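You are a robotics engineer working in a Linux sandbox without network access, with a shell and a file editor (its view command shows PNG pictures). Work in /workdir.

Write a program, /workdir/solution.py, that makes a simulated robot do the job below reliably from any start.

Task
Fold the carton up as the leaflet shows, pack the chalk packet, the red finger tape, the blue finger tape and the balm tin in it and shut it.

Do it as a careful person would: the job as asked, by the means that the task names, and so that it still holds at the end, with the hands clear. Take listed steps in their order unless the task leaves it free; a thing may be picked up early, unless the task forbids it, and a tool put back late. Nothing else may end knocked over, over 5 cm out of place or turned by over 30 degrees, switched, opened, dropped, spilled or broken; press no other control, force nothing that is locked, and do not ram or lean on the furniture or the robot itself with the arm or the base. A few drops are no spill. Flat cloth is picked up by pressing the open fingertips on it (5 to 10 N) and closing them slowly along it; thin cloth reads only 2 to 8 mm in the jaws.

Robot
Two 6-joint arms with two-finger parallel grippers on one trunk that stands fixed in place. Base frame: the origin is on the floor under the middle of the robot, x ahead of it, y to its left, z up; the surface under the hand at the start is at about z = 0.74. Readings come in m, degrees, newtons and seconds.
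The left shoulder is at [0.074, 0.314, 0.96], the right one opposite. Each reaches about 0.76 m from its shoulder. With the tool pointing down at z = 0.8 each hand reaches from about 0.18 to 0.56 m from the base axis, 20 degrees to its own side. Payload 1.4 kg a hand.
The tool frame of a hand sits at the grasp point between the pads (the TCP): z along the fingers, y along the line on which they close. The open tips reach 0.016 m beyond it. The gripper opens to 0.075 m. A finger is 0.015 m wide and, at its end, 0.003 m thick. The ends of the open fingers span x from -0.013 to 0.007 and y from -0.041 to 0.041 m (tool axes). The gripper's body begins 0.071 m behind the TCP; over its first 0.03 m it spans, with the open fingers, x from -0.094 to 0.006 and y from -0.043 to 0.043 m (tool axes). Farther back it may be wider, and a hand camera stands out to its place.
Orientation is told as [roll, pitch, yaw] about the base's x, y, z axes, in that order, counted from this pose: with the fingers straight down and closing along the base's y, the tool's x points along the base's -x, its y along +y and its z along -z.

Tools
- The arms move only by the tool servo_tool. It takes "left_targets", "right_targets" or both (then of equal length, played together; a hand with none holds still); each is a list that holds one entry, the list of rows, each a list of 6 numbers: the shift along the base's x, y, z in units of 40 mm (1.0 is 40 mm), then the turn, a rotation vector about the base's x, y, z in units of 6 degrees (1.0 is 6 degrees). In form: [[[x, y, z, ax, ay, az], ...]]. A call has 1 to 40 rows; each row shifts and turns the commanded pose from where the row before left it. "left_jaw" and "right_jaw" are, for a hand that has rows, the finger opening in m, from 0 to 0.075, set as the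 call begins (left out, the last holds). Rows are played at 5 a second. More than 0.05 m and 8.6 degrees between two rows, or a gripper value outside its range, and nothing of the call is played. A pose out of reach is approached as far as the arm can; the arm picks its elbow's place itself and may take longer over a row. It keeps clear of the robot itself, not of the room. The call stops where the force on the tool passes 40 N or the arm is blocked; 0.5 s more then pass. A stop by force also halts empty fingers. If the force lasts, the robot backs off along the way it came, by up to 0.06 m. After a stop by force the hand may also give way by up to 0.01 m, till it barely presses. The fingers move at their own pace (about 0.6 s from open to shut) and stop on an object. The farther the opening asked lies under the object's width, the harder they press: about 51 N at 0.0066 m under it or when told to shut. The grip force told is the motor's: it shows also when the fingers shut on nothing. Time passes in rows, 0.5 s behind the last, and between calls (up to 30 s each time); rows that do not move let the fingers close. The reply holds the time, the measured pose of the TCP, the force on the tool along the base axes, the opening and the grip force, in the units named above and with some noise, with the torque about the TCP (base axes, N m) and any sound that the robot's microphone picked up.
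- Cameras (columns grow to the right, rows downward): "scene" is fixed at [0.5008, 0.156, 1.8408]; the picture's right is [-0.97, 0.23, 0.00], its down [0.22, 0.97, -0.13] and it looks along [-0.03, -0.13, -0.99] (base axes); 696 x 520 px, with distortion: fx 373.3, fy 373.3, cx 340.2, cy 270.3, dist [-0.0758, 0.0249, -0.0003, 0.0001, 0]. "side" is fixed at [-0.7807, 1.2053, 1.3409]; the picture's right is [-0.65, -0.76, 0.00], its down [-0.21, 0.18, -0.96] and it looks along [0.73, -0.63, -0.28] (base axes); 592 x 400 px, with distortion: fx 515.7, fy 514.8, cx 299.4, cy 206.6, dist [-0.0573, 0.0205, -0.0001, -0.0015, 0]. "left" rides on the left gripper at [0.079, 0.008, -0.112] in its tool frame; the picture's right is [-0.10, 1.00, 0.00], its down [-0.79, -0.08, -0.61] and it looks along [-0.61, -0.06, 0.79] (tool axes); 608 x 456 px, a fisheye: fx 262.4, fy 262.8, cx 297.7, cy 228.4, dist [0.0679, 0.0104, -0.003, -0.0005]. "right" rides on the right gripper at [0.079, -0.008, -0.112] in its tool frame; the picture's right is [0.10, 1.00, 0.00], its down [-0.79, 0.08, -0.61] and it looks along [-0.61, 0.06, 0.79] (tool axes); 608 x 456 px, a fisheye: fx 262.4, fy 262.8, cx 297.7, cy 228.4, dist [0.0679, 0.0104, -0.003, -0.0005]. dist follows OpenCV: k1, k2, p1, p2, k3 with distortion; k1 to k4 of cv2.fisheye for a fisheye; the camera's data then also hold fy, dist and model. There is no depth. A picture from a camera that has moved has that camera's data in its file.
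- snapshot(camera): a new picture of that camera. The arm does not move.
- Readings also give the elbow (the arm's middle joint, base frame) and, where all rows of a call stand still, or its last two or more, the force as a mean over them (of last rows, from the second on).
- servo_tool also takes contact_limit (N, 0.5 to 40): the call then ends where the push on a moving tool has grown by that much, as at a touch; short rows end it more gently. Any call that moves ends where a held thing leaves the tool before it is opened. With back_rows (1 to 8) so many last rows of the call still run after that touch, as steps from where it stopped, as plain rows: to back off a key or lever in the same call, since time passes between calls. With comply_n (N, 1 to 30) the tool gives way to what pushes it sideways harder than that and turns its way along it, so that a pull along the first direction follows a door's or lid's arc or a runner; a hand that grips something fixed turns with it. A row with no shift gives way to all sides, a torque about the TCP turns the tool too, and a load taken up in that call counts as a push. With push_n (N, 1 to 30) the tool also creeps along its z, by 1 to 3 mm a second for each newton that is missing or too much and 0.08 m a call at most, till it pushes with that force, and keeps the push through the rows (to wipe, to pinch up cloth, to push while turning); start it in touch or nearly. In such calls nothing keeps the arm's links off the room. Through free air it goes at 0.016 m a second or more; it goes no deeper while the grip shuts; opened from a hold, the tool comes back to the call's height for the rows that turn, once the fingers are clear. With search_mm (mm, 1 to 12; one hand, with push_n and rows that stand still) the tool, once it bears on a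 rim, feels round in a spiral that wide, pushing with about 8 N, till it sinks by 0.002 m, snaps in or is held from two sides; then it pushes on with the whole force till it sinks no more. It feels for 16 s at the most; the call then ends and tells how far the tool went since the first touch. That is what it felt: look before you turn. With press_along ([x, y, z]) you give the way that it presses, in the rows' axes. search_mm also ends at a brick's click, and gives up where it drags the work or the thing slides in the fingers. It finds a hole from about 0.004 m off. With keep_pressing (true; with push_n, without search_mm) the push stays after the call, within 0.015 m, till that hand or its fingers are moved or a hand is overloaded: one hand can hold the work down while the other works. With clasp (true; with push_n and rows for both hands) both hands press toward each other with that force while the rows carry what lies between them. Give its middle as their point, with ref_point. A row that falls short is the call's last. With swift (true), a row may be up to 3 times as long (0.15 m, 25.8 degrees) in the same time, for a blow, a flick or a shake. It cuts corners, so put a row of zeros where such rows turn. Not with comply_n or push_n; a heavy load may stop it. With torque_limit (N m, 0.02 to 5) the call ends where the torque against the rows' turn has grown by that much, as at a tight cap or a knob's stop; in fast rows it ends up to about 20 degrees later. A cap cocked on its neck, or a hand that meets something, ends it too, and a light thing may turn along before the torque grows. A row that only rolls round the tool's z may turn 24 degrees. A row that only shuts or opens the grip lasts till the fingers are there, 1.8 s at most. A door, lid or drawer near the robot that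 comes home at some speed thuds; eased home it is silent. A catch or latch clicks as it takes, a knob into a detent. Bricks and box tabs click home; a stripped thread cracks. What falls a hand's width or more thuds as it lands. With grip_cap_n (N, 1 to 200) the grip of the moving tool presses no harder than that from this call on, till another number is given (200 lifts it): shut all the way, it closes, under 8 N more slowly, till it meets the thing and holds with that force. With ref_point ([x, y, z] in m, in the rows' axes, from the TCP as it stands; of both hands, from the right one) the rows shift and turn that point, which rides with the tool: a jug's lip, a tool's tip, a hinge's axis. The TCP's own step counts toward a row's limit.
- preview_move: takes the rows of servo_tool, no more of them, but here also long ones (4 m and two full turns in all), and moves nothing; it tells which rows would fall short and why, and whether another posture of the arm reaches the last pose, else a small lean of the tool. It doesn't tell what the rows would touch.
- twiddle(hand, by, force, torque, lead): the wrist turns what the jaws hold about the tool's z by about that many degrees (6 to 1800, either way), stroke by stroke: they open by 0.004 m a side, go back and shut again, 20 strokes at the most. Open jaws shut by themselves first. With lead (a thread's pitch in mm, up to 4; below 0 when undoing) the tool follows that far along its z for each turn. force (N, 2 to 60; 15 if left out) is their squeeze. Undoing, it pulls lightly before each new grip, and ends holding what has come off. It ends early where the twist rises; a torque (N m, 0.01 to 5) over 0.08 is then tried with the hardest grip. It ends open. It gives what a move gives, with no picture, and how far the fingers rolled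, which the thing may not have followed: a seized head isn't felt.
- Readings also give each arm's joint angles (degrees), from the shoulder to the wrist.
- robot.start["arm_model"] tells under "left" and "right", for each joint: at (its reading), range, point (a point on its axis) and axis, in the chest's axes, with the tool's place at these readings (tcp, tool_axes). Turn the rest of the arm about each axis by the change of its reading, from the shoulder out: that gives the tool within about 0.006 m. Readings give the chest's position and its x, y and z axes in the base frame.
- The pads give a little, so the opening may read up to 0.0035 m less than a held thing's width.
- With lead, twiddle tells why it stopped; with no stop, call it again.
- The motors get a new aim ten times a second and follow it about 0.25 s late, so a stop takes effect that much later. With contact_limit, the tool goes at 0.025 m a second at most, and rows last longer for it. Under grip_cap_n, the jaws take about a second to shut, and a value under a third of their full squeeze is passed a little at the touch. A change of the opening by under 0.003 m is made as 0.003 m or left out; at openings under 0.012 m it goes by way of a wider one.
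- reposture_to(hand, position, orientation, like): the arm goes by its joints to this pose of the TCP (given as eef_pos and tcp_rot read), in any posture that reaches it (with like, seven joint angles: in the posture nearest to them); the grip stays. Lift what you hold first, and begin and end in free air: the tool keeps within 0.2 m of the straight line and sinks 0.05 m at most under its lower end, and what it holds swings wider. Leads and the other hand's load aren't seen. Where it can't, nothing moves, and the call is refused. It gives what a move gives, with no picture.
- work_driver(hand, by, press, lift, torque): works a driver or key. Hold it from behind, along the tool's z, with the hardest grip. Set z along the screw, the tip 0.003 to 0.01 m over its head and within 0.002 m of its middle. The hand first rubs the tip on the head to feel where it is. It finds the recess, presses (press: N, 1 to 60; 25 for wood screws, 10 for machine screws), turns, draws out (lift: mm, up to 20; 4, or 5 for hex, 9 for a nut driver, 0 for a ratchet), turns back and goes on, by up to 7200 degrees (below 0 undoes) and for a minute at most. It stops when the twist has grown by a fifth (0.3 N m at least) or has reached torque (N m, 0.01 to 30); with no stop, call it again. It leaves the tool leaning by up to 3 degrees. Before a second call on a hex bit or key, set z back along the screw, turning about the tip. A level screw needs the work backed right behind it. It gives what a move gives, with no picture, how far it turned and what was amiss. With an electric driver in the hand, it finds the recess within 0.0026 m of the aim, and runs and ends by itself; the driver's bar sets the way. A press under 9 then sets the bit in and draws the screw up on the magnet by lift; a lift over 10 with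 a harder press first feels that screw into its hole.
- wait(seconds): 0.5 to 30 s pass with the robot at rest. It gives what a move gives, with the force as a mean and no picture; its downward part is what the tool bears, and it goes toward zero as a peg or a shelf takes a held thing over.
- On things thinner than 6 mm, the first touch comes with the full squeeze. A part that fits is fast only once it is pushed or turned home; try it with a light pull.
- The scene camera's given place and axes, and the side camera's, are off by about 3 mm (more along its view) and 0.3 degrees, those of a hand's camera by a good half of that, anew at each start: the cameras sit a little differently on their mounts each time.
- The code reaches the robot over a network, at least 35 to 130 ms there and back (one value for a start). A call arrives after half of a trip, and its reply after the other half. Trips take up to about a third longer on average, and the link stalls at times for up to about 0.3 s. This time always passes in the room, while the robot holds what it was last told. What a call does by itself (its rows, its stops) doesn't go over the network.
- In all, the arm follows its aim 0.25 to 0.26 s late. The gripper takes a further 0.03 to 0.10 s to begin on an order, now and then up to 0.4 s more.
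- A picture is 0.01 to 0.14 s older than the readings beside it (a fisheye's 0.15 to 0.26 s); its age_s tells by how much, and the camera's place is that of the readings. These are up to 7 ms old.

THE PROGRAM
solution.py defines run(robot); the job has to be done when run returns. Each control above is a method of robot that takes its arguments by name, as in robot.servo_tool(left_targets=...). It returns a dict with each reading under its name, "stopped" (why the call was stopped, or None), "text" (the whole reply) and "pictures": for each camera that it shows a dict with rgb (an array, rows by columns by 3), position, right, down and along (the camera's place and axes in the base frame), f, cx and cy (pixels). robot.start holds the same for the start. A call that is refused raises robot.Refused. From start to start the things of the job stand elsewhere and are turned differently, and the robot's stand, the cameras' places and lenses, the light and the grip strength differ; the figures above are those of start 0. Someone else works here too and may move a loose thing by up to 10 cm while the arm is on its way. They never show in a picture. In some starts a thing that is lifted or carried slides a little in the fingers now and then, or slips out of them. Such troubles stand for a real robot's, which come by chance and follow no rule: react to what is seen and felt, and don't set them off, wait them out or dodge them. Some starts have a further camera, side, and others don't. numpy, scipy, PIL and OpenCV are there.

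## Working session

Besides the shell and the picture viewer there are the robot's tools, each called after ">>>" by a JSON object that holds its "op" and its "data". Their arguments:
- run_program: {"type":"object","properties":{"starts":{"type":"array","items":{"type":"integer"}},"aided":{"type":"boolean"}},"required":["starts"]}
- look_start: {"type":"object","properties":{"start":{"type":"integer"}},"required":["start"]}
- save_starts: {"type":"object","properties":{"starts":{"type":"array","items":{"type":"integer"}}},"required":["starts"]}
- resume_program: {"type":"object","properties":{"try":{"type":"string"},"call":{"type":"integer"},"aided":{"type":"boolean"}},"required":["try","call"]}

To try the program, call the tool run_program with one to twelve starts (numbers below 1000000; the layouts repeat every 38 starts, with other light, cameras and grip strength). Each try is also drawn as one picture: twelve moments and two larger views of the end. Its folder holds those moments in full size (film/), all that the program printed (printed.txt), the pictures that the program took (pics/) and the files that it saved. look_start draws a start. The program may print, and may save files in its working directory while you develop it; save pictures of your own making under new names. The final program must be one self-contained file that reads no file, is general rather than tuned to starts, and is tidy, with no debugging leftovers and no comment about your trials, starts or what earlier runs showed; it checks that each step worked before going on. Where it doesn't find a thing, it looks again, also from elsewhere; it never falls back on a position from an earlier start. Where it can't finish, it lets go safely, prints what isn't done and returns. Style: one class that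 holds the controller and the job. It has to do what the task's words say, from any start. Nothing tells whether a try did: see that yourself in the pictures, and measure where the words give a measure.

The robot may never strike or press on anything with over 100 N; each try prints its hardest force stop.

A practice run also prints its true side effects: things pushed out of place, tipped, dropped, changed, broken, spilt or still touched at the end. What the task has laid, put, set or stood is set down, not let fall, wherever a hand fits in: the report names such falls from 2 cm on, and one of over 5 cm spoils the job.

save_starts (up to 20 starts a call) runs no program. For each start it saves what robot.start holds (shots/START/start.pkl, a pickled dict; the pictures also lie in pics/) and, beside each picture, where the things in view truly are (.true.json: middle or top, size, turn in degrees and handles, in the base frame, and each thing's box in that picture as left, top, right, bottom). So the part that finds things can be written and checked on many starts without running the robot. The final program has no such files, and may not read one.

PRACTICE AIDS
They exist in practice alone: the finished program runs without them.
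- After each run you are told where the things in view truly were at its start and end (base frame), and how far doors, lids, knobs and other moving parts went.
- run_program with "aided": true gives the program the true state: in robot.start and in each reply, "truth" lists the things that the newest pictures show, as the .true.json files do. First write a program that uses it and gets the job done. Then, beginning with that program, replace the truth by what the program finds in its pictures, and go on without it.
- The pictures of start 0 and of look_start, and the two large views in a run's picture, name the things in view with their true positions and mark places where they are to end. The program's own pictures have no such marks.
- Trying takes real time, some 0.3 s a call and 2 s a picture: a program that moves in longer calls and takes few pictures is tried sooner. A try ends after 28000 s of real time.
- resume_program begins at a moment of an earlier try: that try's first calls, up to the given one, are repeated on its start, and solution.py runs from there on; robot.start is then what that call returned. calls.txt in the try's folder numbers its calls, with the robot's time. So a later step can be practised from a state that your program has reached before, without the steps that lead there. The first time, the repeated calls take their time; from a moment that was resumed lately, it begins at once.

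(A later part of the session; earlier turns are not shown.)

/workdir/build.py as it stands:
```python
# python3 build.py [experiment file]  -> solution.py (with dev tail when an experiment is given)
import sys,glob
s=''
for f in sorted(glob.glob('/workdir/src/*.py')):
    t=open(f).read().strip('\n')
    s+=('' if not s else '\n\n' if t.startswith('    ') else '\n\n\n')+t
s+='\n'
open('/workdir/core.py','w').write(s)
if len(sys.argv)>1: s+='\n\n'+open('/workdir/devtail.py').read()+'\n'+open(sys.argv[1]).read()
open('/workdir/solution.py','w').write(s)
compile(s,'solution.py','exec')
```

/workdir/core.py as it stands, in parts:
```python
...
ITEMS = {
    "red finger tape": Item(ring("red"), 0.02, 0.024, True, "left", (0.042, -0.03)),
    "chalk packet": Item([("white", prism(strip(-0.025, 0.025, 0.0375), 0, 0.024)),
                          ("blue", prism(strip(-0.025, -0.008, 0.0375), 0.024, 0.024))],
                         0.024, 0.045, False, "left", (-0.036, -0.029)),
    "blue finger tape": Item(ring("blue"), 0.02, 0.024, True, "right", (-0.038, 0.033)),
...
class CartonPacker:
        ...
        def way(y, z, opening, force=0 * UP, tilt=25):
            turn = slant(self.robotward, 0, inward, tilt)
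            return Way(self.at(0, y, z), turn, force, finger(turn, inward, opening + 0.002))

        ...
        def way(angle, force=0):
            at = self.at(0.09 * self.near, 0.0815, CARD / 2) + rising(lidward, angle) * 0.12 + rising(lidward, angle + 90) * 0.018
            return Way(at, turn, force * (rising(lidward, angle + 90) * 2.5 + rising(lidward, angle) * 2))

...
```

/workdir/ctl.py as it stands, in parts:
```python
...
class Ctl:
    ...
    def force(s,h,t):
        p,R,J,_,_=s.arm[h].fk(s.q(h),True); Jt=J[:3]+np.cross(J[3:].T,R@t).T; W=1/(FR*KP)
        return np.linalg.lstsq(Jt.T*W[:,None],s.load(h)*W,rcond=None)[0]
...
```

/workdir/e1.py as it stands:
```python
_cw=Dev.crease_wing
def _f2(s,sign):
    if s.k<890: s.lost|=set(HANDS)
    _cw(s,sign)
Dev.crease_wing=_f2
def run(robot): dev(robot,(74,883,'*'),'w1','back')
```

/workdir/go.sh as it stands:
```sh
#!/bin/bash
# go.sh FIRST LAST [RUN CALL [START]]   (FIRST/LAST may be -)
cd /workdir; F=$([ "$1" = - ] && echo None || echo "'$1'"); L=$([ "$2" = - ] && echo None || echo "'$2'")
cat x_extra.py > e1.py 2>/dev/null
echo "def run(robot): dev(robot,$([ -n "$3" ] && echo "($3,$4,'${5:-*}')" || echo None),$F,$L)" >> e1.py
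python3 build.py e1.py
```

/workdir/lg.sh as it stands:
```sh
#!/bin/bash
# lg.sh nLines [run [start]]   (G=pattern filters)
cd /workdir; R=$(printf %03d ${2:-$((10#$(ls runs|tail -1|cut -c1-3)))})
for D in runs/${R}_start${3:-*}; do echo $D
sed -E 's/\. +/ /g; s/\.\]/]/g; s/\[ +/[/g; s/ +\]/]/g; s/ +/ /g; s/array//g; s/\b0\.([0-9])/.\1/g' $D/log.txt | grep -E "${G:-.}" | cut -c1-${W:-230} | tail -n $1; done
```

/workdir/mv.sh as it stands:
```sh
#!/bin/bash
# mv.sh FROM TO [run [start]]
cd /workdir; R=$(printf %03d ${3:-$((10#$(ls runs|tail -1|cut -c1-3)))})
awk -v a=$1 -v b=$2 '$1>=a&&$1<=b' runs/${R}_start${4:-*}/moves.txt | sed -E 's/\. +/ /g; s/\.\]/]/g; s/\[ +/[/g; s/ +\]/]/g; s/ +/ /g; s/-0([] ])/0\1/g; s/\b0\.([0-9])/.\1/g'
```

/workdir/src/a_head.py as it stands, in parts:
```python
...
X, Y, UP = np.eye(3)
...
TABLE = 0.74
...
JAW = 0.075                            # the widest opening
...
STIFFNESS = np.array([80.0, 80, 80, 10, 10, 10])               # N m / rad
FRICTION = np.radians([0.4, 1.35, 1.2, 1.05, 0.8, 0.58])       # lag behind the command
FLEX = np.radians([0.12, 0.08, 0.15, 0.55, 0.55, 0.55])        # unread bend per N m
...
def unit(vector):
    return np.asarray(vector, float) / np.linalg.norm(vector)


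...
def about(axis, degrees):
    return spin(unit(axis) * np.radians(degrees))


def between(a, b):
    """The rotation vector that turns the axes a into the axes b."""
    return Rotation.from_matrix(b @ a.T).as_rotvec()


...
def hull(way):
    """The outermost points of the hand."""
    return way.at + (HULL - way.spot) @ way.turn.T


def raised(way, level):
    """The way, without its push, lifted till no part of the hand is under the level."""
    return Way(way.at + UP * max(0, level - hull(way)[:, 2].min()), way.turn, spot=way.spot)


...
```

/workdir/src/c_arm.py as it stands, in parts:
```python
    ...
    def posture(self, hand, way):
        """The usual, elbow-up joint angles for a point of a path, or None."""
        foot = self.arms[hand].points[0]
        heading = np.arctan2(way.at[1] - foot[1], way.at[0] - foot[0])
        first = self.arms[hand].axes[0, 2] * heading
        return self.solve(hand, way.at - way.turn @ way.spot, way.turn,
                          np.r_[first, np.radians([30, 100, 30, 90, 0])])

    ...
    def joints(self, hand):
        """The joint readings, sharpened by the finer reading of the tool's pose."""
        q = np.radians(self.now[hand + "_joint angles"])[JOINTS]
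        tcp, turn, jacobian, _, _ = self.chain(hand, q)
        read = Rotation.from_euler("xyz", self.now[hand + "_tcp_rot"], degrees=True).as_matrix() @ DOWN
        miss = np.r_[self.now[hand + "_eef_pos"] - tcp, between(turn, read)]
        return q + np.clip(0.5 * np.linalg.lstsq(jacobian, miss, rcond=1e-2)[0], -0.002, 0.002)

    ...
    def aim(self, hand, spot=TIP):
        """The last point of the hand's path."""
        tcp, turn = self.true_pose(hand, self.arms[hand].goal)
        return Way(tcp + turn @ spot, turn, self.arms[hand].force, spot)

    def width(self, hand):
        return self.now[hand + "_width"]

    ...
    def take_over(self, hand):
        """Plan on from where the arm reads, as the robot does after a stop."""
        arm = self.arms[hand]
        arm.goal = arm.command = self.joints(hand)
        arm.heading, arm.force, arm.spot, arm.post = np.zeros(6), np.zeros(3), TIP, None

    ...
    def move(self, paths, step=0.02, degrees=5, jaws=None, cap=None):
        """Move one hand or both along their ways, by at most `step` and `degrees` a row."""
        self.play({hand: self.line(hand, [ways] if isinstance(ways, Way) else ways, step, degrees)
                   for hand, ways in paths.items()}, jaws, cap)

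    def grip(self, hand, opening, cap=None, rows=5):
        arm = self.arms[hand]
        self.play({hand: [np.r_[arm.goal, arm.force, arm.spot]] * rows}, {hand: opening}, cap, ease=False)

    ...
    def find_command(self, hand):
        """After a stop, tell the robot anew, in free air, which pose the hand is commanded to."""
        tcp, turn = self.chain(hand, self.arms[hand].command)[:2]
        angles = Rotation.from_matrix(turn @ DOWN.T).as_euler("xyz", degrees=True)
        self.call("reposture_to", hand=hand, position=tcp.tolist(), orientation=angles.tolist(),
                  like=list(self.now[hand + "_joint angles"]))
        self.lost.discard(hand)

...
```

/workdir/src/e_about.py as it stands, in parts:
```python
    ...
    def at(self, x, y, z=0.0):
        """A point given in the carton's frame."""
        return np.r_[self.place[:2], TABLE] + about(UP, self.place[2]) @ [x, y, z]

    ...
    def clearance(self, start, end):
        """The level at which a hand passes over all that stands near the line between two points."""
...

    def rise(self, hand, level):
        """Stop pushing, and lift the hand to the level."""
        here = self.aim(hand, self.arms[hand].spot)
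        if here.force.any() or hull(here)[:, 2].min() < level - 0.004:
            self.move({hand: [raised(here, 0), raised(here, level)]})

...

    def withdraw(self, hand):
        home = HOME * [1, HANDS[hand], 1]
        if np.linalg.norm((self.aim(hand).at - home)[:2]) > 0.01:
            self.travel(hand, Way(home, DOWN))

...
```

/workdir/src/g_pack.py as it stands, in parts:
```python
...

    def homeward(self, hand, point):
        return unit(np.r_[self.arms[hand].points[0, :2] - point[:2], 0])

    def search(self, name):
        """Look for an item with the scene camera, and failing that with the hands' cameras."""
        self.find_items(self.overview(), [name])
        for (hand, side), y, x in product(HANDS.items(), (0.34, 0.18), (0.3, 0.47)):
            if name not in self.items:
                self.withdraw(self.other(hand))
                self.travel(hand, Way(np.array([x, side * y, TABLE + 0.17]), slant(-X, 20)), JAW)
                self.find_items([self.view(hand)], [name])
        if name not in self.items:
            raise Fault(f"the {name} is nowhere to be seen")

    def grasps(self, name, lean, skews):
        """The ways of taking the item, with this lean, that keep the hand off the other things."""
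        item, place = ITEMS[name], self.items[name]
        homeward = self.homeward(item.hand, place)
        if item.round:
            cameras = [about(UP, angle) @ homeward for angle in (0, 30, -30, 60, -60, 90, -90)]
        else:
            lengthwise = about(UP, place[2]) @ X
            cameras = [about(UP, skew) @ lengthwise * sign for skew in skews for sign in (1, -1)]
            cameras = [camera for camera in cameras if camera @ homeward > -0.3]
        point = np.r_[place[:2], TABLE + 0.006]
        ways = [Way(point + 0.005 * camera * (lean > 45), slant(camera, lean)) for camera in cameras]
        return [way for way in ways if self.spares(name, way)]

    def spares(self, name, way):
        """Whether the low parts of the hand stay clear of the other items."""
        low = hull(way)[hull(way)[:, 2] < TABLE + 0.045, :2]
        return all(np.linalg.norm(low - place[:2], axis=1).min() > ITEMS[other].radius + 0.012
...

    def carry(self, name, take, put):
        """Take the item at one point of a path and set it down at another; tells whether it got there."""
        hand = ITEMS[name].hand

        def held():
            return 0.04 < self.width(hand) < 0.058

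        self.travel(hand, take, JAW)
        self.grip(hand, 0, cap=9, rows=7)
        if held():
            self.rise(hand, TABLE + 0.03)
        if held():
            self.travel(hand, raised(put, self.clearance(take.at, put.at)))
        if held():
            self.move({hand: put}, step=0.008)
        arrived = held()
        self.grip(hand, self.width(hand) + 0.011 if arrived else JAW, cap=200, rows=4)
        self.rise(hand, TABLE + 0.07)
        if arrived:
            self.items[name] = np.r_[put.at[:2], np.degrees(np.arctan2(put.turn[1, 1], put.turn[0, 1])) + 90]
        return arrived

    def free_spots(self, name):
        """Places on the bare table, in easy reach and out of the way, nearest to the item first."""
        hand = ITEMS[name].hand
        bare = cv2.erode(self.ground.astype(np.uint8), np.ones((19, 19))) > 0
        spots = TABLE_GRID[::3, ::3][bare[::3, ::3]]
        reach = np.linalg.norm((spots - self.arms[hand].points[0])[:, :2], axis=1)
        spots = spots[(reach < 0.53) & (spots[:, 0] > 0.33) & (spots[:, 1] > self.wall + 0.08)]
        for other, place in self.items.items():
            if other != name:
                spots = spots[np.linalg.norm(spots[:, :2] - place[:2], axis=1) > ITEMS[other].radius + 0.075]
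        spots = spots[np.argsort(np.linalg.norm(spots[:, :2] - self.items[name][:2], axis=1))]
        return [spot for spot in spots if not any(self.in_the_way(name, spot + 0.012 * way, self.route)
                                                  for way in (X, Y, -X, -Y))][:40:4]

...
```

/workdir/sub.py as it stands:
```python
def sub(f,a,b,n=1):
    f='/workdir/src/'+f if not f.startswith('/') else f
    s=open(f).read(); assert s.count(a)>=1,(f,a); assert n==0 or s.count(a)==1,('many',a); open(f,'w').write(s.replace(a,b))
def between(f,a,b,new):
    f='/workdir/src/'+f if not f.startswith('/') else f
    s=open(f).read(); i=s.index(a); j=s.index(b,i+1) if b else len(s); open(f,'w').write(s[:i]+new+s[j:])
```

```bash
cd /workdir && cat > jl.py <<'E'
import numpy as np,sys,glob
np.set_printoptions(precision=2,suppress=True,linewidth=200)
for f in sorted(glob.glob(f'runs/{sys.argv[1]}_*/joints.txt')):
  R=[l.split() for l in open(f)]
  for h in 'lr':
    D=np.array([r[2:] for r in R if r[1]==h],float); D=D[D[:,0]==0]
    if len(D)<5: continue
    e,hd,st=D[:,1:7],D[:,7:13],D[:,19:25]; print(f,h,len(D))
    for j in range(6):
        o=f' J{j}'
        for s in 1,-1:
            for lo,hi in (0,.4),(.4,1.5),(1.5,99):
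                m=(hd[:,j]==s)&(abs(st[:,j])>=lo)&(abs(st[:,j])<hi)
                o+=f' | {np.median(e[m,j]):5.2f}±{1.5*np.median(abs(e[m,j]-np.median(e[m,j]))):.2f}({m.sum():2d})' if m.sum()>1 else ' |'+' '*15
            o+=' |'
        print(o)
E
python3 jl.py 075; ./go.sh red balm 75 1165
```

```text
runs/075_start23/joints.txt l 14
 J0 | -0.14±0.06( 3) |                | -0.05±0.08( 3) | |                |                |  0.04±0.03( 4) |
 J1 |                |  0.29±0.07( 3) | -0.11±0.23( 4) | |                | -0.25±0.55( 6) |                |
 J2 | -0.76±0.38( 3) | -0.31±0.14( 3) |                | |                |                |  0.21±0.26( 6) |
 J3 |                | -0.41±0.03( 4) | -0.03±0.16( 4) | |  0.55±0.24( 2) |                |  0.25±0.28( 4) |
 J4 |                |                | -0.10±0.04( 2) | |  0.91±0.15( 3) | -0.09±0.10( 3) |                |
 J5 | -0.20±0.07( 3) |                |  0.25±0.06( 3) | |                |                | -0.23±0.05( 4) |
runs/075_start23/joints.txt r 45
 J0 | -0.08±0.10( 8) |  0.01±0.18( 6) | -0.01±0.17( 7) | |  0.21±0.18( 9) |  0.08±0.08( 4) |  0.17±0.08(10) |
 J1 | -0.39±0.03( 3) | -0.22±0.25(10) | -0.20±0.08(12) | |  0.48±0.13( 5) |  0.14±0.10( 5) |  0.20±0.11(10) |
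 J2 | -0.59±0.41( 5) | -0.39±0.10(10) | -0.33±0.09(10) | |                |  0.12±0.20( 6) |  0.05±0.39(13) |
 J3 |                | -0.36±0.11( 2) |  0.03±0.38(15) | |  0.53±0.27( 3) |  0.07±0.05( 4) |  0.01±0.29(19) |
 J4 | -0.19±0.17(10) | -0.15±0.05( 2) |  0.15±0.31( 8) | |  0.11±0.21( 7) | -0.10±0.04( 5) | -0.40±0.28( 8) |
 J5 |  0.00±0.29( 6) |  0.18±0.14( 6) |  0.32±0.06( 8) | |  0.19±0.14( 9) |  0.17±0.01( 2) | -0.11±0.22(11) |
```

>>> {"op": "resume_program", "data": {"try": "runs/075_start23", "call": 1165, "aided": true}}

```text
start 23: the program ran to its end; ended at 1693 s after 346 calls; force stops 0; side effects: kit balm was dropped, not set down; balm tin was let fall 17 cm into its place; picture: runs/076_start23/film.png
truly, at the start (base frame, m): carton middle [0.348, 0.058, 0.741], turned -174.0 degrees; chalk packet middle [0.317, 0.348, 0.752], turned -179.0 degrees; carton inside top [0.348, 0.057, 0.743], turned -174.0 degrees; finger tape middle [0.357, 0.425, 0.75], turned -7.0 degrees; finger tape middle [0.62, -0.343, 0.75], turned 4.0 degrees; balm tin middle [0.534, -0.228, 0.75], turned 34.0 degrees; carton inner wall middle [0.332, 0.219, 0.741], turned to -0.0 degrees (shut 90.0, open 0.0); carton wall top middle [0.335, 0.192, 0.741], turned to -0.0 degrees (shut 90.0, open 0.0); carton front wall middle [0.338, 0.164, 0.741], turned to -0.0 degrees (shut 90.0, open 0.0); carton left front ear middle [0.458, 0.177, 0.741], turned to -0.0 degrees (shut 90.0, open 0.0); carton right back ear middle [0.238, -0.059, 0.741], turned to 0.0 degrees (shut 90.0, open 0.0); carton right front ear middle [0.217, 0.153, 0.741], turned to -0.0 degrees (shut 90.0, open 0.0); carton right lid wing middle [0.259, -0.162, 0.741],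 turned to 0.0 degrees (shut 90.0, open 0.0); carton back wall middle [0.359, -0.047, 0.741], turned to -0.0 degrees (shut 90.0, open 0.0); carton right side middle [0.228, 0.046, 0.741], turned to 0.0 degrees (shut 90.0, open 0.0); carton lid middle [0.369, -0.148, 0.741], turned to 0.0 degrees (shut 90.0, open 0.0)
truly, at the end (base frame, m): carton middle [0.393, 0.049, 0.741], turned -180.0 degrees; chalk packet middle [0.364, 0.025, 0.755], turned -179.0 degrees; carton inside top [0.393, 0.048, 0.743], turned -180.0 degrees; finger tape middle [0.43, 0.016, 0.753], turned -121.0 degrees; finger tape middle [0.348, 0.084, 0.753], turned 101.0 degrees; balm tin middle [0.485, -0.386, 0.75], turned 24.0 degrees; carton wall top middle [0.392, 0.128, 0.791], turned to 89.9 degrees (shut 90.0, open 0.0); carton left side middle [0.489, 0.05, 0.766], turned to 89.6 degrees (shut 90.0, open 0.0); carton left back ear middle [0.462, -0.029, 0.766], turned to 89.5 degrees (shut 90.0, open 0.0); carton inner wall middle [0.392, 0.124, 0.766], turned to 89.3 degrees (shut 90.0, open 0.0); carton front wall middle [0.392, 0.131, 0.766], turned to 89.4 degrees (shut 90.0, open 0.0); carton back wall middle [0.393, -0.053, 0.755], turned to 34.4 degrees (shut 90.0, open 0.0); carton right back ear middle [0.324, -0.032, 0.766], turned to 85.0 degrees (shut 90.0, open 0.0); carton right side middle [0.296, 0.049, 0.766], turned to 89.6 degrees (shut 90.0, open 0.0); carton right front ear middle [0.325, 0.127, 0.766], turned to 89.6 degrees (shut 90.0, open 0.0); carton lid middle [0.394, -0.137, 0.811], turned to -1.4 degrees (shut 90.0, open 0.0)
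truly, parts that move: carton inner wall turns from 90 (shut) to 0 (open) degrees: -0 at the start, -0 to 89.3 on the way, 89.3 at the end; carton wall top turns from 90 (shut) to 0 (open) degrees: -0 at the start, -0 to 89.9 on the way, 89.9 at the end; carton front wall turns from 90 (shut) to 0 (open) degrees: -0 at the start, -0 to 89.4 on the way, 89.4 at the end; carton left front ear turns from 90 (shut) to 0 (open) degrees: -0 at the start, -0 to -0 on the way, -0 at the end; carton right back ear turns from 90 (shut) to 0 (open) degrees: 0 at the start, 0 to 89.8 on the way, 85 at the end; carton right front ear turns from 90 (shut) to 0 (open) degrees: -0 at the start, -0 to 89.6 on the way, 89.6 at the end; carton right lid wing turns from 90 (shut) to 0 (open) degrees: 0 at the start, 0 to 172 on the way, 90.8 at the end; carton back wall turns from 90 (shut) to 0 (open) degrees: -0 at the start, -0.1 to 90.3 on the way, 34.4 at the end
Trying again: the right hand cannot reach [0.431 0.06  0.919]
Trying again: the right hand cannot reach [0.428 0.065 0.919]
Trying again: the right hand cannot reach [0.427 0.065 0.919]
Trying again: the right hand cannot reach [0.427 0.065 0.919]
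Trying again: the right hand cannot reach [0.427 0.064 0.919]
Trying again: the right hand cannot reach [0.427 0.064 0.919]
Trying again: the right hand cannot reach [0.427 0.064 0.919]
```

```bash
cd /workdir && ./lg.sh 70
```

```text
runs/076_start23
1165 #### pack_item red finger tape t=1300 real=0
1177 le [.386 .055] 180.3 q=386,.77 e=[-1 -2.7 .3]
1177 item red .00 None 
1182 item red .90 [.352 .436 0] e=[1 3] z=.75 tilt=0
1184 > carry red finger tape
1206 le [.387 .057] 180.6 q=404,.78 e=[.2 -1.2 .6]
1206 item red .96 [.427 .023 0] e=[3 -2] z=.753 tilt=0
1206 #### pack_item chalk packet t=1347 real=37
1210 le [.387 .056] 180.6 q=396,.78 e=[.1 -1.6 .6]
1210 item chal .00 None 
1215 item chal .93 [.311 .357 180] e=[-0 1] z=.752 tilt=0
1217 > carry chalk packet
1239 le [.387 .056] 180.5 q=398,.72 e=[0 -1.8 .5] wt=95/90
1239 item chal .88 [.359 .031 180] e=[1 -3] z=.755 tilt=0
1239 #### pack_item blue finger tape t=1380 real=66
1249 ri [.385 .059] 180.5 q=217,.73 e=[-1.9 1.4 .5]
1249 item blue .00 None 
1258 item blue .89 [.611 -.337 0] e=[-3 -3] z=.75 tilt=0
1260 > carry blue finger tape
1282 ri [.388 .056] 180.1 q=235,.77 e=[.8 -1.8 .1]
1282 item blue .82 [.344 .092 0] e=[2 -0] z=.753 tilt=0
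1282 #### pack_item balm tin t=1437 real=106
1286 ri [.388 .057] 180.0 q=222,.74 e=[.9 -1.3 0]
1286 item balm .00 None 
1295 item balm .86 [.504 -.348 0] e=[-3 -3] z=.75 tilt=0
1298 > carry balm tin
1307 !! FAULT Fault('the right hand cannot reach [.431 .06 .919]') [('act', 1507), ('f', 1644), ('carry', 1429), ('travel', 918), ('move', 573), ('line', 566)] 
1308 SOUND heard: thud
1318 ri [.385 .06] 180.4 q=224,.76 e=[-1.7 2 .4]
1318 item balm .00 None 
1327 item balm .86 [.506 -.353 0] e=[-2 -3] z=.75 tilt=0
1330 > carry balm tin
1339 !! FAULT Fault('the right hand cannot reach [.428 .065 .919]') [('act', 1507), ('f', 1644), ('carry', 1429), ('travel', 918), ('move', 573), ('line', 566)] 
1340 SOUND heard: thud
1350 ri [.385 .06] 180.4 q=235,.78 e=[-2 1.9 .4]
1350 item balm .00 None 
1359 item balm .88 [.485 -.355 0] e=[-2 -3] z=.75 tilt=0
1362 > carry balm tin
1371 !! FAULT Fault('the right hand cannot reach [.427 .065 .919]') [('act', 1507), ('f', 1644), ('carry', 1429), ('travel', 918), ('move', 573), ('line', 566)] 
1372 SOUND heard: thud
1382 ri [.385 .06] 180.4 q=234,.76 e=[-2.2 2 .4]
1382 item balm .00 None 
1391 item balm .86 [.487 -.359 0] e=[-2 -3] z=.75 tilt=0
1394 > carry balm tin
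1403 !! FAULT Fault('the right hand cannot reach [.427 .065 .919]') [('act', 1507), ('f', 1644), ('carry', 1429), ('travel', 918), ('move', 573), ('line', 566)] 
1404 SOUND heard: thud
1414 ri [.385 .06] 180.4 q=237,.77 e=[-1.8 1.9 .4]
1414 item balm .00 None 
1423 item balm .86 [.491 -.364 0] e=[-2 -3] z=.75 tilt=0
1426 > carry balm tin
1435 !! FAULT Fault('the right hand cannot reach [.427 .064 .919]') [('act', 1507), ('f', 1644), ('carry', 1429), ('travel', 918), ('move', 573), ('line', 566)] 
1436 SOUND heard: thud
1446 ri [.386 .059] 180.4 q=239,.77 e=[-1.4 1.5 .4]
1446 item balm .00 None 
1455 item balm .88 [.476 -.37 0] e=[-1 -3] z=.75 tilt=0
1458 > carry balm tin
1467 !! FAULT Fault('the right hand cannot reach [.427 .064 .919]') [('act', 1507), ('f', 1644), ('carry', 1429), ('travel', 918), ('move', 573), ('line', 566)] 
1468 SOUND heard: thud
1478 ri [.385 .06] 180.4 q=231,.76 e=[-1.6 1.7 .4]
1478 item balm .00 None 
1487 item balm .86 [.477 -.375 0] e=[-1 -3] z=.75 tilt=0
1490 > carry balm tin
1499 !! FAULT Fault('the right hand cannot reach [.427 .064 .919]') [('act', 1507), ('f', 1644), ('carry', 1429), ('travel', 918), ('move', 573), ('line', 566)] 
1500 SOUND heard: thud
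1510 ri [.385 .06] 180.4 q=224,.76 e=[-1.7 2.1 .4]
1510 item balm .00 None 
1510 EXC [('dev', 1659), ('<lambda>', 1652), ('f', 1644), ('pack_item', 1510), ('persist', 415)] Fault('the balm tin does not get into the carton')
1511 truth {'rw': 91, 'fw': 89, 'wt': 90, 'rfe': 90, 'l': -1, 'iw': 89, 'rbe': 85, 'rs': 90, 'bw': 34, 'f': 51, 'lfe': 90, 'lw': 97, 'ls': 90, 'lbe': 90}
```

```bash
cd /workdir && python3 - <<'E'
from sub import *
between('e_about.py','    def rise','    def withdraw','''    def homeward(self, hand, point):
        return unit(np.r_[self.arms[hand].points[0, :2] - point[:2], 0])

    def lifted(self, hand, way, level):
        """The way raised to the level; the fingers swing outward where the arm would not reach so high."""
        above, axis = raised(way, level), np.cross(UP, self.homeward(hand, way.at))
        for lean in range(8, 49, 8):
            q = self.posture(hand, above)
            if above.at[2] == way.at[2] or q is not None and q[2] > np.radians(27):
                break
            above = raised(way._replace(turn=about(axis, lean) @ way.turn), level)
        return above

    def rise(self, hand, level):
        """Stop pushing, and lift the hand to the level."""
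        here = self.aim(hand, self.arms[hand].spot)
        if here.force.any() or hull(here)[:, 2].min() < level - 0.004:
            self.move({hand: [raised(here, 0), self.lifted(hand, here, level)]})

    def travel(self, hand, way, jaw=None):
        """Go over the top of everything to a point of a path, and come down on it."""
        level = self.clearance(self.aim(hand).at, way.at)
        self.rise(hand, level)
        if hand in self.lost:
            self.find_command(hand)
        above = self.lifted(hand, way, level)
        self.move({hand: above}, step=0.03, degrees=7, **({} if jaw is None else dict(jaws={hand: jaw}, cap=200)))
        if above.at[2] > way.at[2] or way.force.any():
            self.move({hand: way}, step=0.012)

''')
between('g_pack.py','    def homeward','    def search','')
between('g_pack.py','    def carry','    def free_spots','''    def carry(self, name, take, put):
        """Take the item at one point of a path and set it down at another, or else back where it was."""
        hand = ITEMS[name].hand

        def held():
            return 0.04 < self.width(hand) < 0.058

        def set_down(way):
            for step in self.lifted(hand, way, self.clearance(self.aim(hand).at, way.at)), way:
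                if held():
                    self.travel(hand, step)
            if held():
                self.items[name] = np.r_[way.at[:2], np.degrees(np.arctan2(way.turn[1, 1], way.turn[0, 1])) + 90]
            self.grip(hand, self.width(hand) + 0.011 if held() else JAW, cap=200, rows=4)
            self.rise(hand, TABLE + 0.07)

        self.travel(hand, take, JAW)
        self.grip(hand, 0, cap=9, rows=7)
        try:
            self.rise(hand, TABLE + 0.03)
            set_down(put)
        except Fault:
            if hand in self.lost:
                self.take_over(hand)
            set_down(take)
            raise

''')
sub('a_head.py','[0.4, 1.35, 1.2, 1.05, 0.8, 0.58]','[0.33, 1.15, 0.95, 0.9, 0.75, 0.62]')
E
./go.sh balm shut 76 1282
```

```text
(no output)
```

>>> {"op": "resume_program", "data": {"try": "runs/076_start23", "call": 1282, "aided": true}}

```text
start 23: the program ran to its end; ended at 1584 s after 161 calls; force stops 0; side effects: none; picture: runs/077_start23/film.png
truly, at the start (base frame, m): carton middle [0.348, 0.058, 0.741], turned -174.0 degrees; chalk packet middle [0.317, 0.348, 0.752], turned -179.0 degrees; carton inside top [0.348, 0.057, 0.743], turned -174.0 degrees; finger tape middle [0.357, 0.425, 0.75], turned -7.0 degrees; finger tape middle [0.62, -0.343, 0.75], turned 4.0 degrees; balm tin middle [0.534, -0.228, 0.75], turned 34.0 degrees; carton inner wall middle [0.332, 0.219, 0.741], turned to -0.0 degrees (shut 90.0, open 0.0); carton wall top middle [0.335, 0.192, 0.741], turned to -0.0 degrees (shut 90.0, open 0.0); carton front wall middle [0.338, 0.164, 0.741], turned to -0.0 degrees (shut 90.0, open 0.0); carton left front ear middle [0.458, 0.177, 0.741], turned to -0.0 degrees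 (shut 90.0, open 0.0); carton right back ear middle [0.238, -0.059, 0.741], turned to 0.0 degrees (shut 90.0, open 0.0); carton right front ear middle [0.217, 0.153, 0.741], turned to -0.0 degrees (shut 90.0, open 0.0); carton right lid wing middle [0.259, -0.162, 0.741], turned to 0.0 degrees (shut 90.0, open 0.0); carton back wall middle [0.359, -0.047, 0.741], turned to -0.0 degrees (shut 90.0, open 0.0); carton right side middle [0.228, 0.046, 0.741], turned to 0.0 degrees (shut 90.0, open 0.0); carton lid middle [0.369, -0.148, 0.741], turned to 0.0 degrees (shut 90.0, open 0.0)
truly, at the end (base frame, m): carton middle [0.391, 0.064, 0.741], turned -180.0 degrees; chalk packet middle [0.362, 0.042, 0.755], turned -179.0 degrees; carton inside top [0.391, 0.063, 0.743], turned -180.0 degrees; finger tape middle [0.428, 0.033, 0.753], turned -121.0 degrees; carton wall top middle [0.39, 0.143, 0.791], turned to 89.8 degrees (shut 90.0, open 0.0); carton lid middle [0.391, 0.057, 0.788], turned to 94.5 degrees (shut 90.0, open 0.0); carton inner wall middle [0.39, 0.139, 0.766], turned to 89.4 degrees (shut 90.0, open 0.0); carton lid flap middle [0.39, 0.134, 0.765], turned to 85.2 degrees (shut 90.0, open 0.0); carton front wall middle [0.39, 0.146, 0.766], turned to 89.4 degrees (shut 90.0, open 0.0); carton right front ear middle [0.323, 0.142, 0.766], turned to 89.6 degrees (shut 90.0, open 0.0); carton right lid wing middle [0.299, 0.059, 0.769], turned to 90.7 degrees (shut 90.0, open 0.0); carton left lid wing middle [0.481, 0.06, 0.769], turned to 96.5 degrees (shut 90.0, open 0.0); carton right side middle [0.294, 0.064, 0.766], turned to 89.7 degrees (shut 90.0, open 0.0); carton left side middle [0.487, 0.065, 0.766], turned to 89.7 degrees (shut 90.0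, open 0.0); carton back wall middle [0.391, -0.018, 0.766], turned to 87.6 degrees (shut 90.0, open 0.0); carton right back ear middle [0.322, -0.014, 0.766], turned to 89.4 degrees (shut 90.0, open 0.0)
truly, parts that move: carton inner wall turns from 90 (shut) to 0 (open) degrees: -0 at the start, -0 to 89.4 on the way, 89.4 at the end; carton wall top turns from 90 (shut) to 0 (open) degrees: -0 at the start, -0 to 89.9 on the way, 89.8 at the end; carton front wall turns from 90 (shut) to 0 (open) degrees: -0 at the start, -0 to 89.5 on the way, 89.4 at the end; carton left front ear turns from 90 (shut) to 0 (open) degrees: -0 at the start, -0 to -0 on the way, -0 at the end; carton right back ear turns from 90 (shut) to 0 (open) degrees: 0 at the start, 0 to 90 on the way, 89.4 at the end; carton right front ear turns from 90 (shut) to 0 (open) degrees: -0 at the start, -0 to 89.6 on the way, 89.6 at the end; carton right lid wing turns from 90 (shut) to 0 (open) degrees: 0 at the start, 0 to 90.8 on the way, 90.7 at the end; carton back wall turns from 90 (shut) to 0 (open) degrees: -0 at the start, -0 to 90.5 on the way, 87.6 at the end
```

```bash
cd /workdir && ./lg.sh 70
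```

```text
runs/077_start23
1282 #### pack_item balm tin t=1437 real=0
1286 ri [.388 .057] 180.1 q=231,.76 e=[.8 -1.3 .1]
1286 item balm .00 None 
1295 item balm .86 [.506 -.348 0] e=[-1 -3] z=.75 tilt=0
1298 > carry balm tin
1322 ri [.389 .056] 179.9 q=227,.76 e=[2.4 -1.9 -.1] wt=95/90
1322 item balm .81 [.43 .091 0] e=[5 1] z=.753 tilt=0
1322 #### shut t=1481 real=33
1332 le [.386 .054] 180.2 q=287,.78 e=[-.8 -3.4 .2] wt=95/90
1332 > close_lid
1442 le [.383 .07] 180.1 q=317,.93 e=[-2.4 -2.6 .1] wt=95/90 rw=105/91
1442 #### end t=1584 real=173
1443 truth {'rw': 91, 'fw': 89, 'wt': 90, 'rfe': 90, 'l': 94, 'iw': 89, 'rbe': 85, 'rs': 90, 'bw': 34, 'f': 85, 'lfe': 90, 'lw': 96, 'ls': 90, 'lbe': 90}
```

View /workdir/runs/077_start23/film.png

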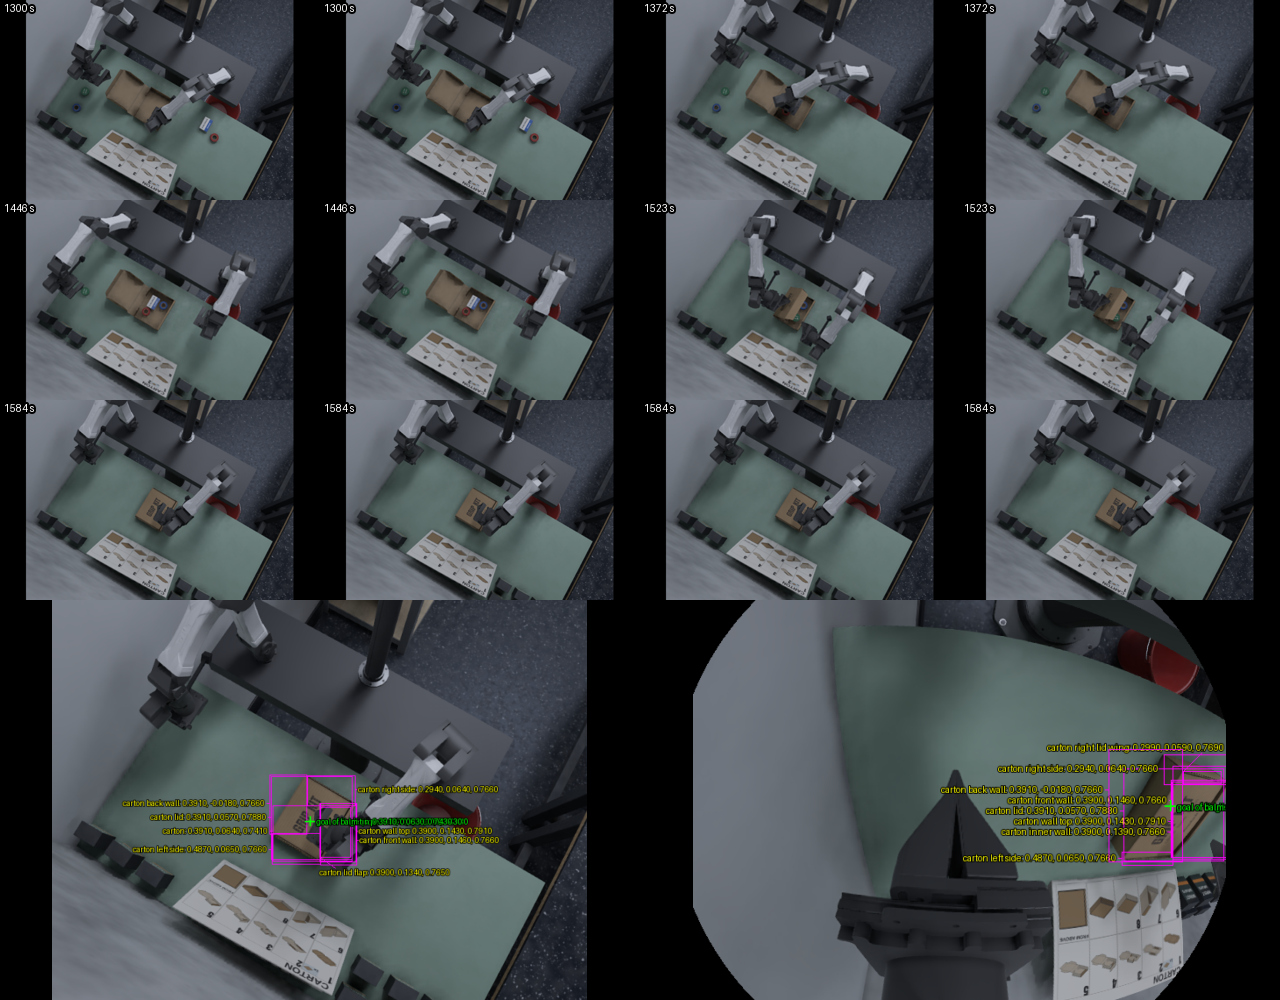

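```bash
cd /workdir; ./mv.sh 1332 1442 | awk 'NR%1==0' | cut -c1-90
```

```text
1334 l [-55 -81 109] err [-.1 1.9 -1.4] dr [1 0 0] F [0 0 1] w .0 g 39.8
1336 l [-53 -81 58] err [-2.3 1.5 -1] dr [0 0 0] F [0 0 0] w .0 g 39.6
1338 l [-54 -80 55] err [-1.1 .5 1.9] dr [-1 0 0] F [-1 0 -21] w .0 g 39.5
1340 r [100 398 179] err [-2.5 -3.9 1.2] dr [0 0 0] F [0 1 1] w 74.9 g .0
1342 r [2 295 232] err [-2.3 -3.8 -1.4] dr [-1 0 0] F [0 1 0] w 74.9 g .1
1344 r [4 294 96] err [-3.6 -2.5 .1] dr [0 0 0] F [0 1 0] w 74.9 g .0
1346 r [5 233 94] err [-4.7 -1.9 -2] dr [-1 0 0] F [1 1 0] w 74.9 g .0
1348 r [1 173 151] err [-.6 .7 1.9] dr [1 -1 0] F [0 1 0] w 74.9 g .0
1350 r [2 132 170] err [-2.2 .8 2.4] dr [0 0 0] F [1 1 0] w 74.9 g .0
1352 r [2 103 177] err [-2.3 -.3 3] dr [0 0 0] F [1 2 0] w 74.9 g .0
1354 r [3 74 177] err [-2.8 -1.7 1.8] dr [0 0 0] F [0 2 -1] w 74.9 g .1
1356 r [3 45 164] err [-2.7 -2.7 -.4] dr [0 0 0] F [0 2 -1] w 74.9 g .0
1358 r [4 21 144] err [-4.2 .3 1.6] dr [0 0 0] F [0 1 -1] w 74.9 g .1
1360 r [3 24 116] err [-3.1 .4 3.1] dr [0 0 0] F [0 2 -2] w 74.9 g .0
1362 r [3 30 96] err [-3.5 1 3.1] dr [1 0 1] F [0 2 -3] w 74.9 g .0
1364 r [4 24 86] err [-4.5 2.9 1.9] dr [1 0 1] F [0 1 -3] w 74.9 g .1
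1366 r [4 22 80] err [-4.5 2.3 .8] dr [1 0 1] F [0 1 -4] w 74.9 g .0
1368 l [3 -117 76] err [-2.7 1.7 -1.9] dr [0 1 0] F [0 -1 -2] w .0 g 39.7
1370 l [0 -100 78] err [0 1.8 -.3] dr [0 0 0] F [0 0 0] w .0 g 39.4
1372 l [0 -95 75] err [.2 4.8 0] dr [0 0 0] F [0 -1 -2] w .0 g 39.8
1374 l [0 -94 74] err [.2 4.4 -1.4] dr [1 0 0] F [0 -2 0] w .0 g 39.3
1376 l [0 -95 73] err [.5 4.5 -1.5] dr [1 0 0] F [0 -2 0] w .0 g 39.3
1378 l [0 -94 73] err [0 4.1 -2.3] dr [1 0 0] F [0 -3 0] w .0 g 39.1
1380 l [0 -88 69] err [0 6.2 -2.5] dr [1 0 0] F [0 -4 -1] w .0 g 39.9
1382 l [0 -87 68] err [-.2 4.7 -3.2] dr [1 0 0] F [0 -4 0] w .0 g 39.6
1384 l [0 -85 68] err [-.1 3 -3.4] dr [1 0 0] F [0 -4 1] w .0 g 39.3
1386 l [0 -85 68] err [.1 2.5 -3.2] dr [1 0 0] F [0 -4 2] w .0 g 39.1
1388 l [0 -79 64] err [0 3.1 -4.1] dr [1 0 0] F [0 -5 1] w .0 g 39.2
1390 l [0 -76 64] err [0 .4 -4.3] dr [1 0 0] F [0 -4 3] w .0 g 39.8
1392 l [0 -72 62] err [-.3 1.5 -4.1] dr [1 0 0] F [0 -4 2] w .0 g 39.7
1394 l [0 -65 59] err [.1 -5.4 .9] dr [-1 0 0] F [0 -4 1] w .0 g 39.4
1396 r [3 25 81] err [-3.2 -2.1 4.4] dr [0 1 0] F [1 3 -5] w 74.9 g .0
1398 r [3 24 80] err [-3.1 -1.5 4] dr [0 1 0] F [1 3 -5] w 74.9 g .1
1400 r [3 24 81] err [-2.9 -1.3 4.2] dr [0 1 0] F [1 3 -6] w 74.9 g .1
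1402 r [3 24 80] err [-2.6 -1.4 4.2] dr [0 1 0] F [1 4 -7] w 74.9 g .0
1404 l [0 -64 54] err [-.3 -6.2 -.8] dr [-1 0 0] F [0 -3 2] w .0 g 39.5
1406 r [2 22 79] err [-2.3 -.6 6] dr [0 1 0] F [1 4 -8] w 74.9 g .0
1408 r [2 22 79] err [-2.1 -.4 6.1] dr [0 1 0] F [1 4 -9] w 74.9 g .1
1410 r [3 22 79] err [-2.5 .1 6.1] dr [0 1 0] F [1 4 -10] w 74.9 g .1
1412 r [2 21 78] err [-1.8 1.1 4.8] dr [0 0 0] F [1 4 -11] w 74.9 g .1
1413 l [0 -64 50] err [-.3 -6.5 -5.4] dr [-1 0 0] F [0 -3 3] w .0 g 39.8
1415 r [1 20 77] err [-1.3 .2 8.6] dr [0 0 0] F [1 4 -13] w 74.9 g .0
1417 r [1 20 72] err [-1.3 .3 4.4] dr [0 0 0] F [0 4 -14] w 74.9 g .0
1419 r [0 22 64] err [-.3 -1.8 -3.4] dr [-1 0 0] F [0 3 -13] w 74.9 g .3
1420 l [1 -68 46] err [-1.5 -1.6 -9.5] dr [1 0 0] F [-1 -3 5] w .0 g 39.4
1422 r [0 21 65] err [-.3 -2.5 1.3] dr [-1 0 0] F [0 3 -13] w 74.9 g .0
1424 l [4 -148 90] err [-3.6 -2.4 -.4] dr [-1 1 0] F [0 0 -2] w .0 g 38.8
1426 r [2 18 124] err [-2.1 .7 -3] dr [-1 0 0] F [0 -2 3] w 74.9 g .2
1428 r [1 -32 112] err [-1.1 -2.6 1.7] dr [0 0 0] F [0 0 -1] w .0 g 39.9
1430 r [7 -26 50] err [-6.9 -8.6 -4] dr [-2 1 0] F [0 1 -7] w .0 g 39.4
1432 r [1 -31 133] err [-1.2 -4.3 -4.4] dr [-1 0 0] F [0 0 1] w .0 g 39.9
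1434 r [-1 -32 192] err [.8 -3.2 -3.5] dr [-1 0 0] F [-1 0 1] w .0 g 39.9
1436 r [100 397 180] err [-3 -2.6 2.5] dr [0 0 0] F [0 0 0] w .0 g 40.0
1438 r [99 399 141] err [-1.9 -4.6 .7] dr [0 0 0] F [0 1 1] w .0 g 39.8
1440 l [4 -54 116] err [-3.8 4.2 -3.6] dr [1 1 0] F [0 -1 0] w 74.6 g .0
```

```bash
cd /workdir && ./go.sh - -
```

```text
(no output)
```

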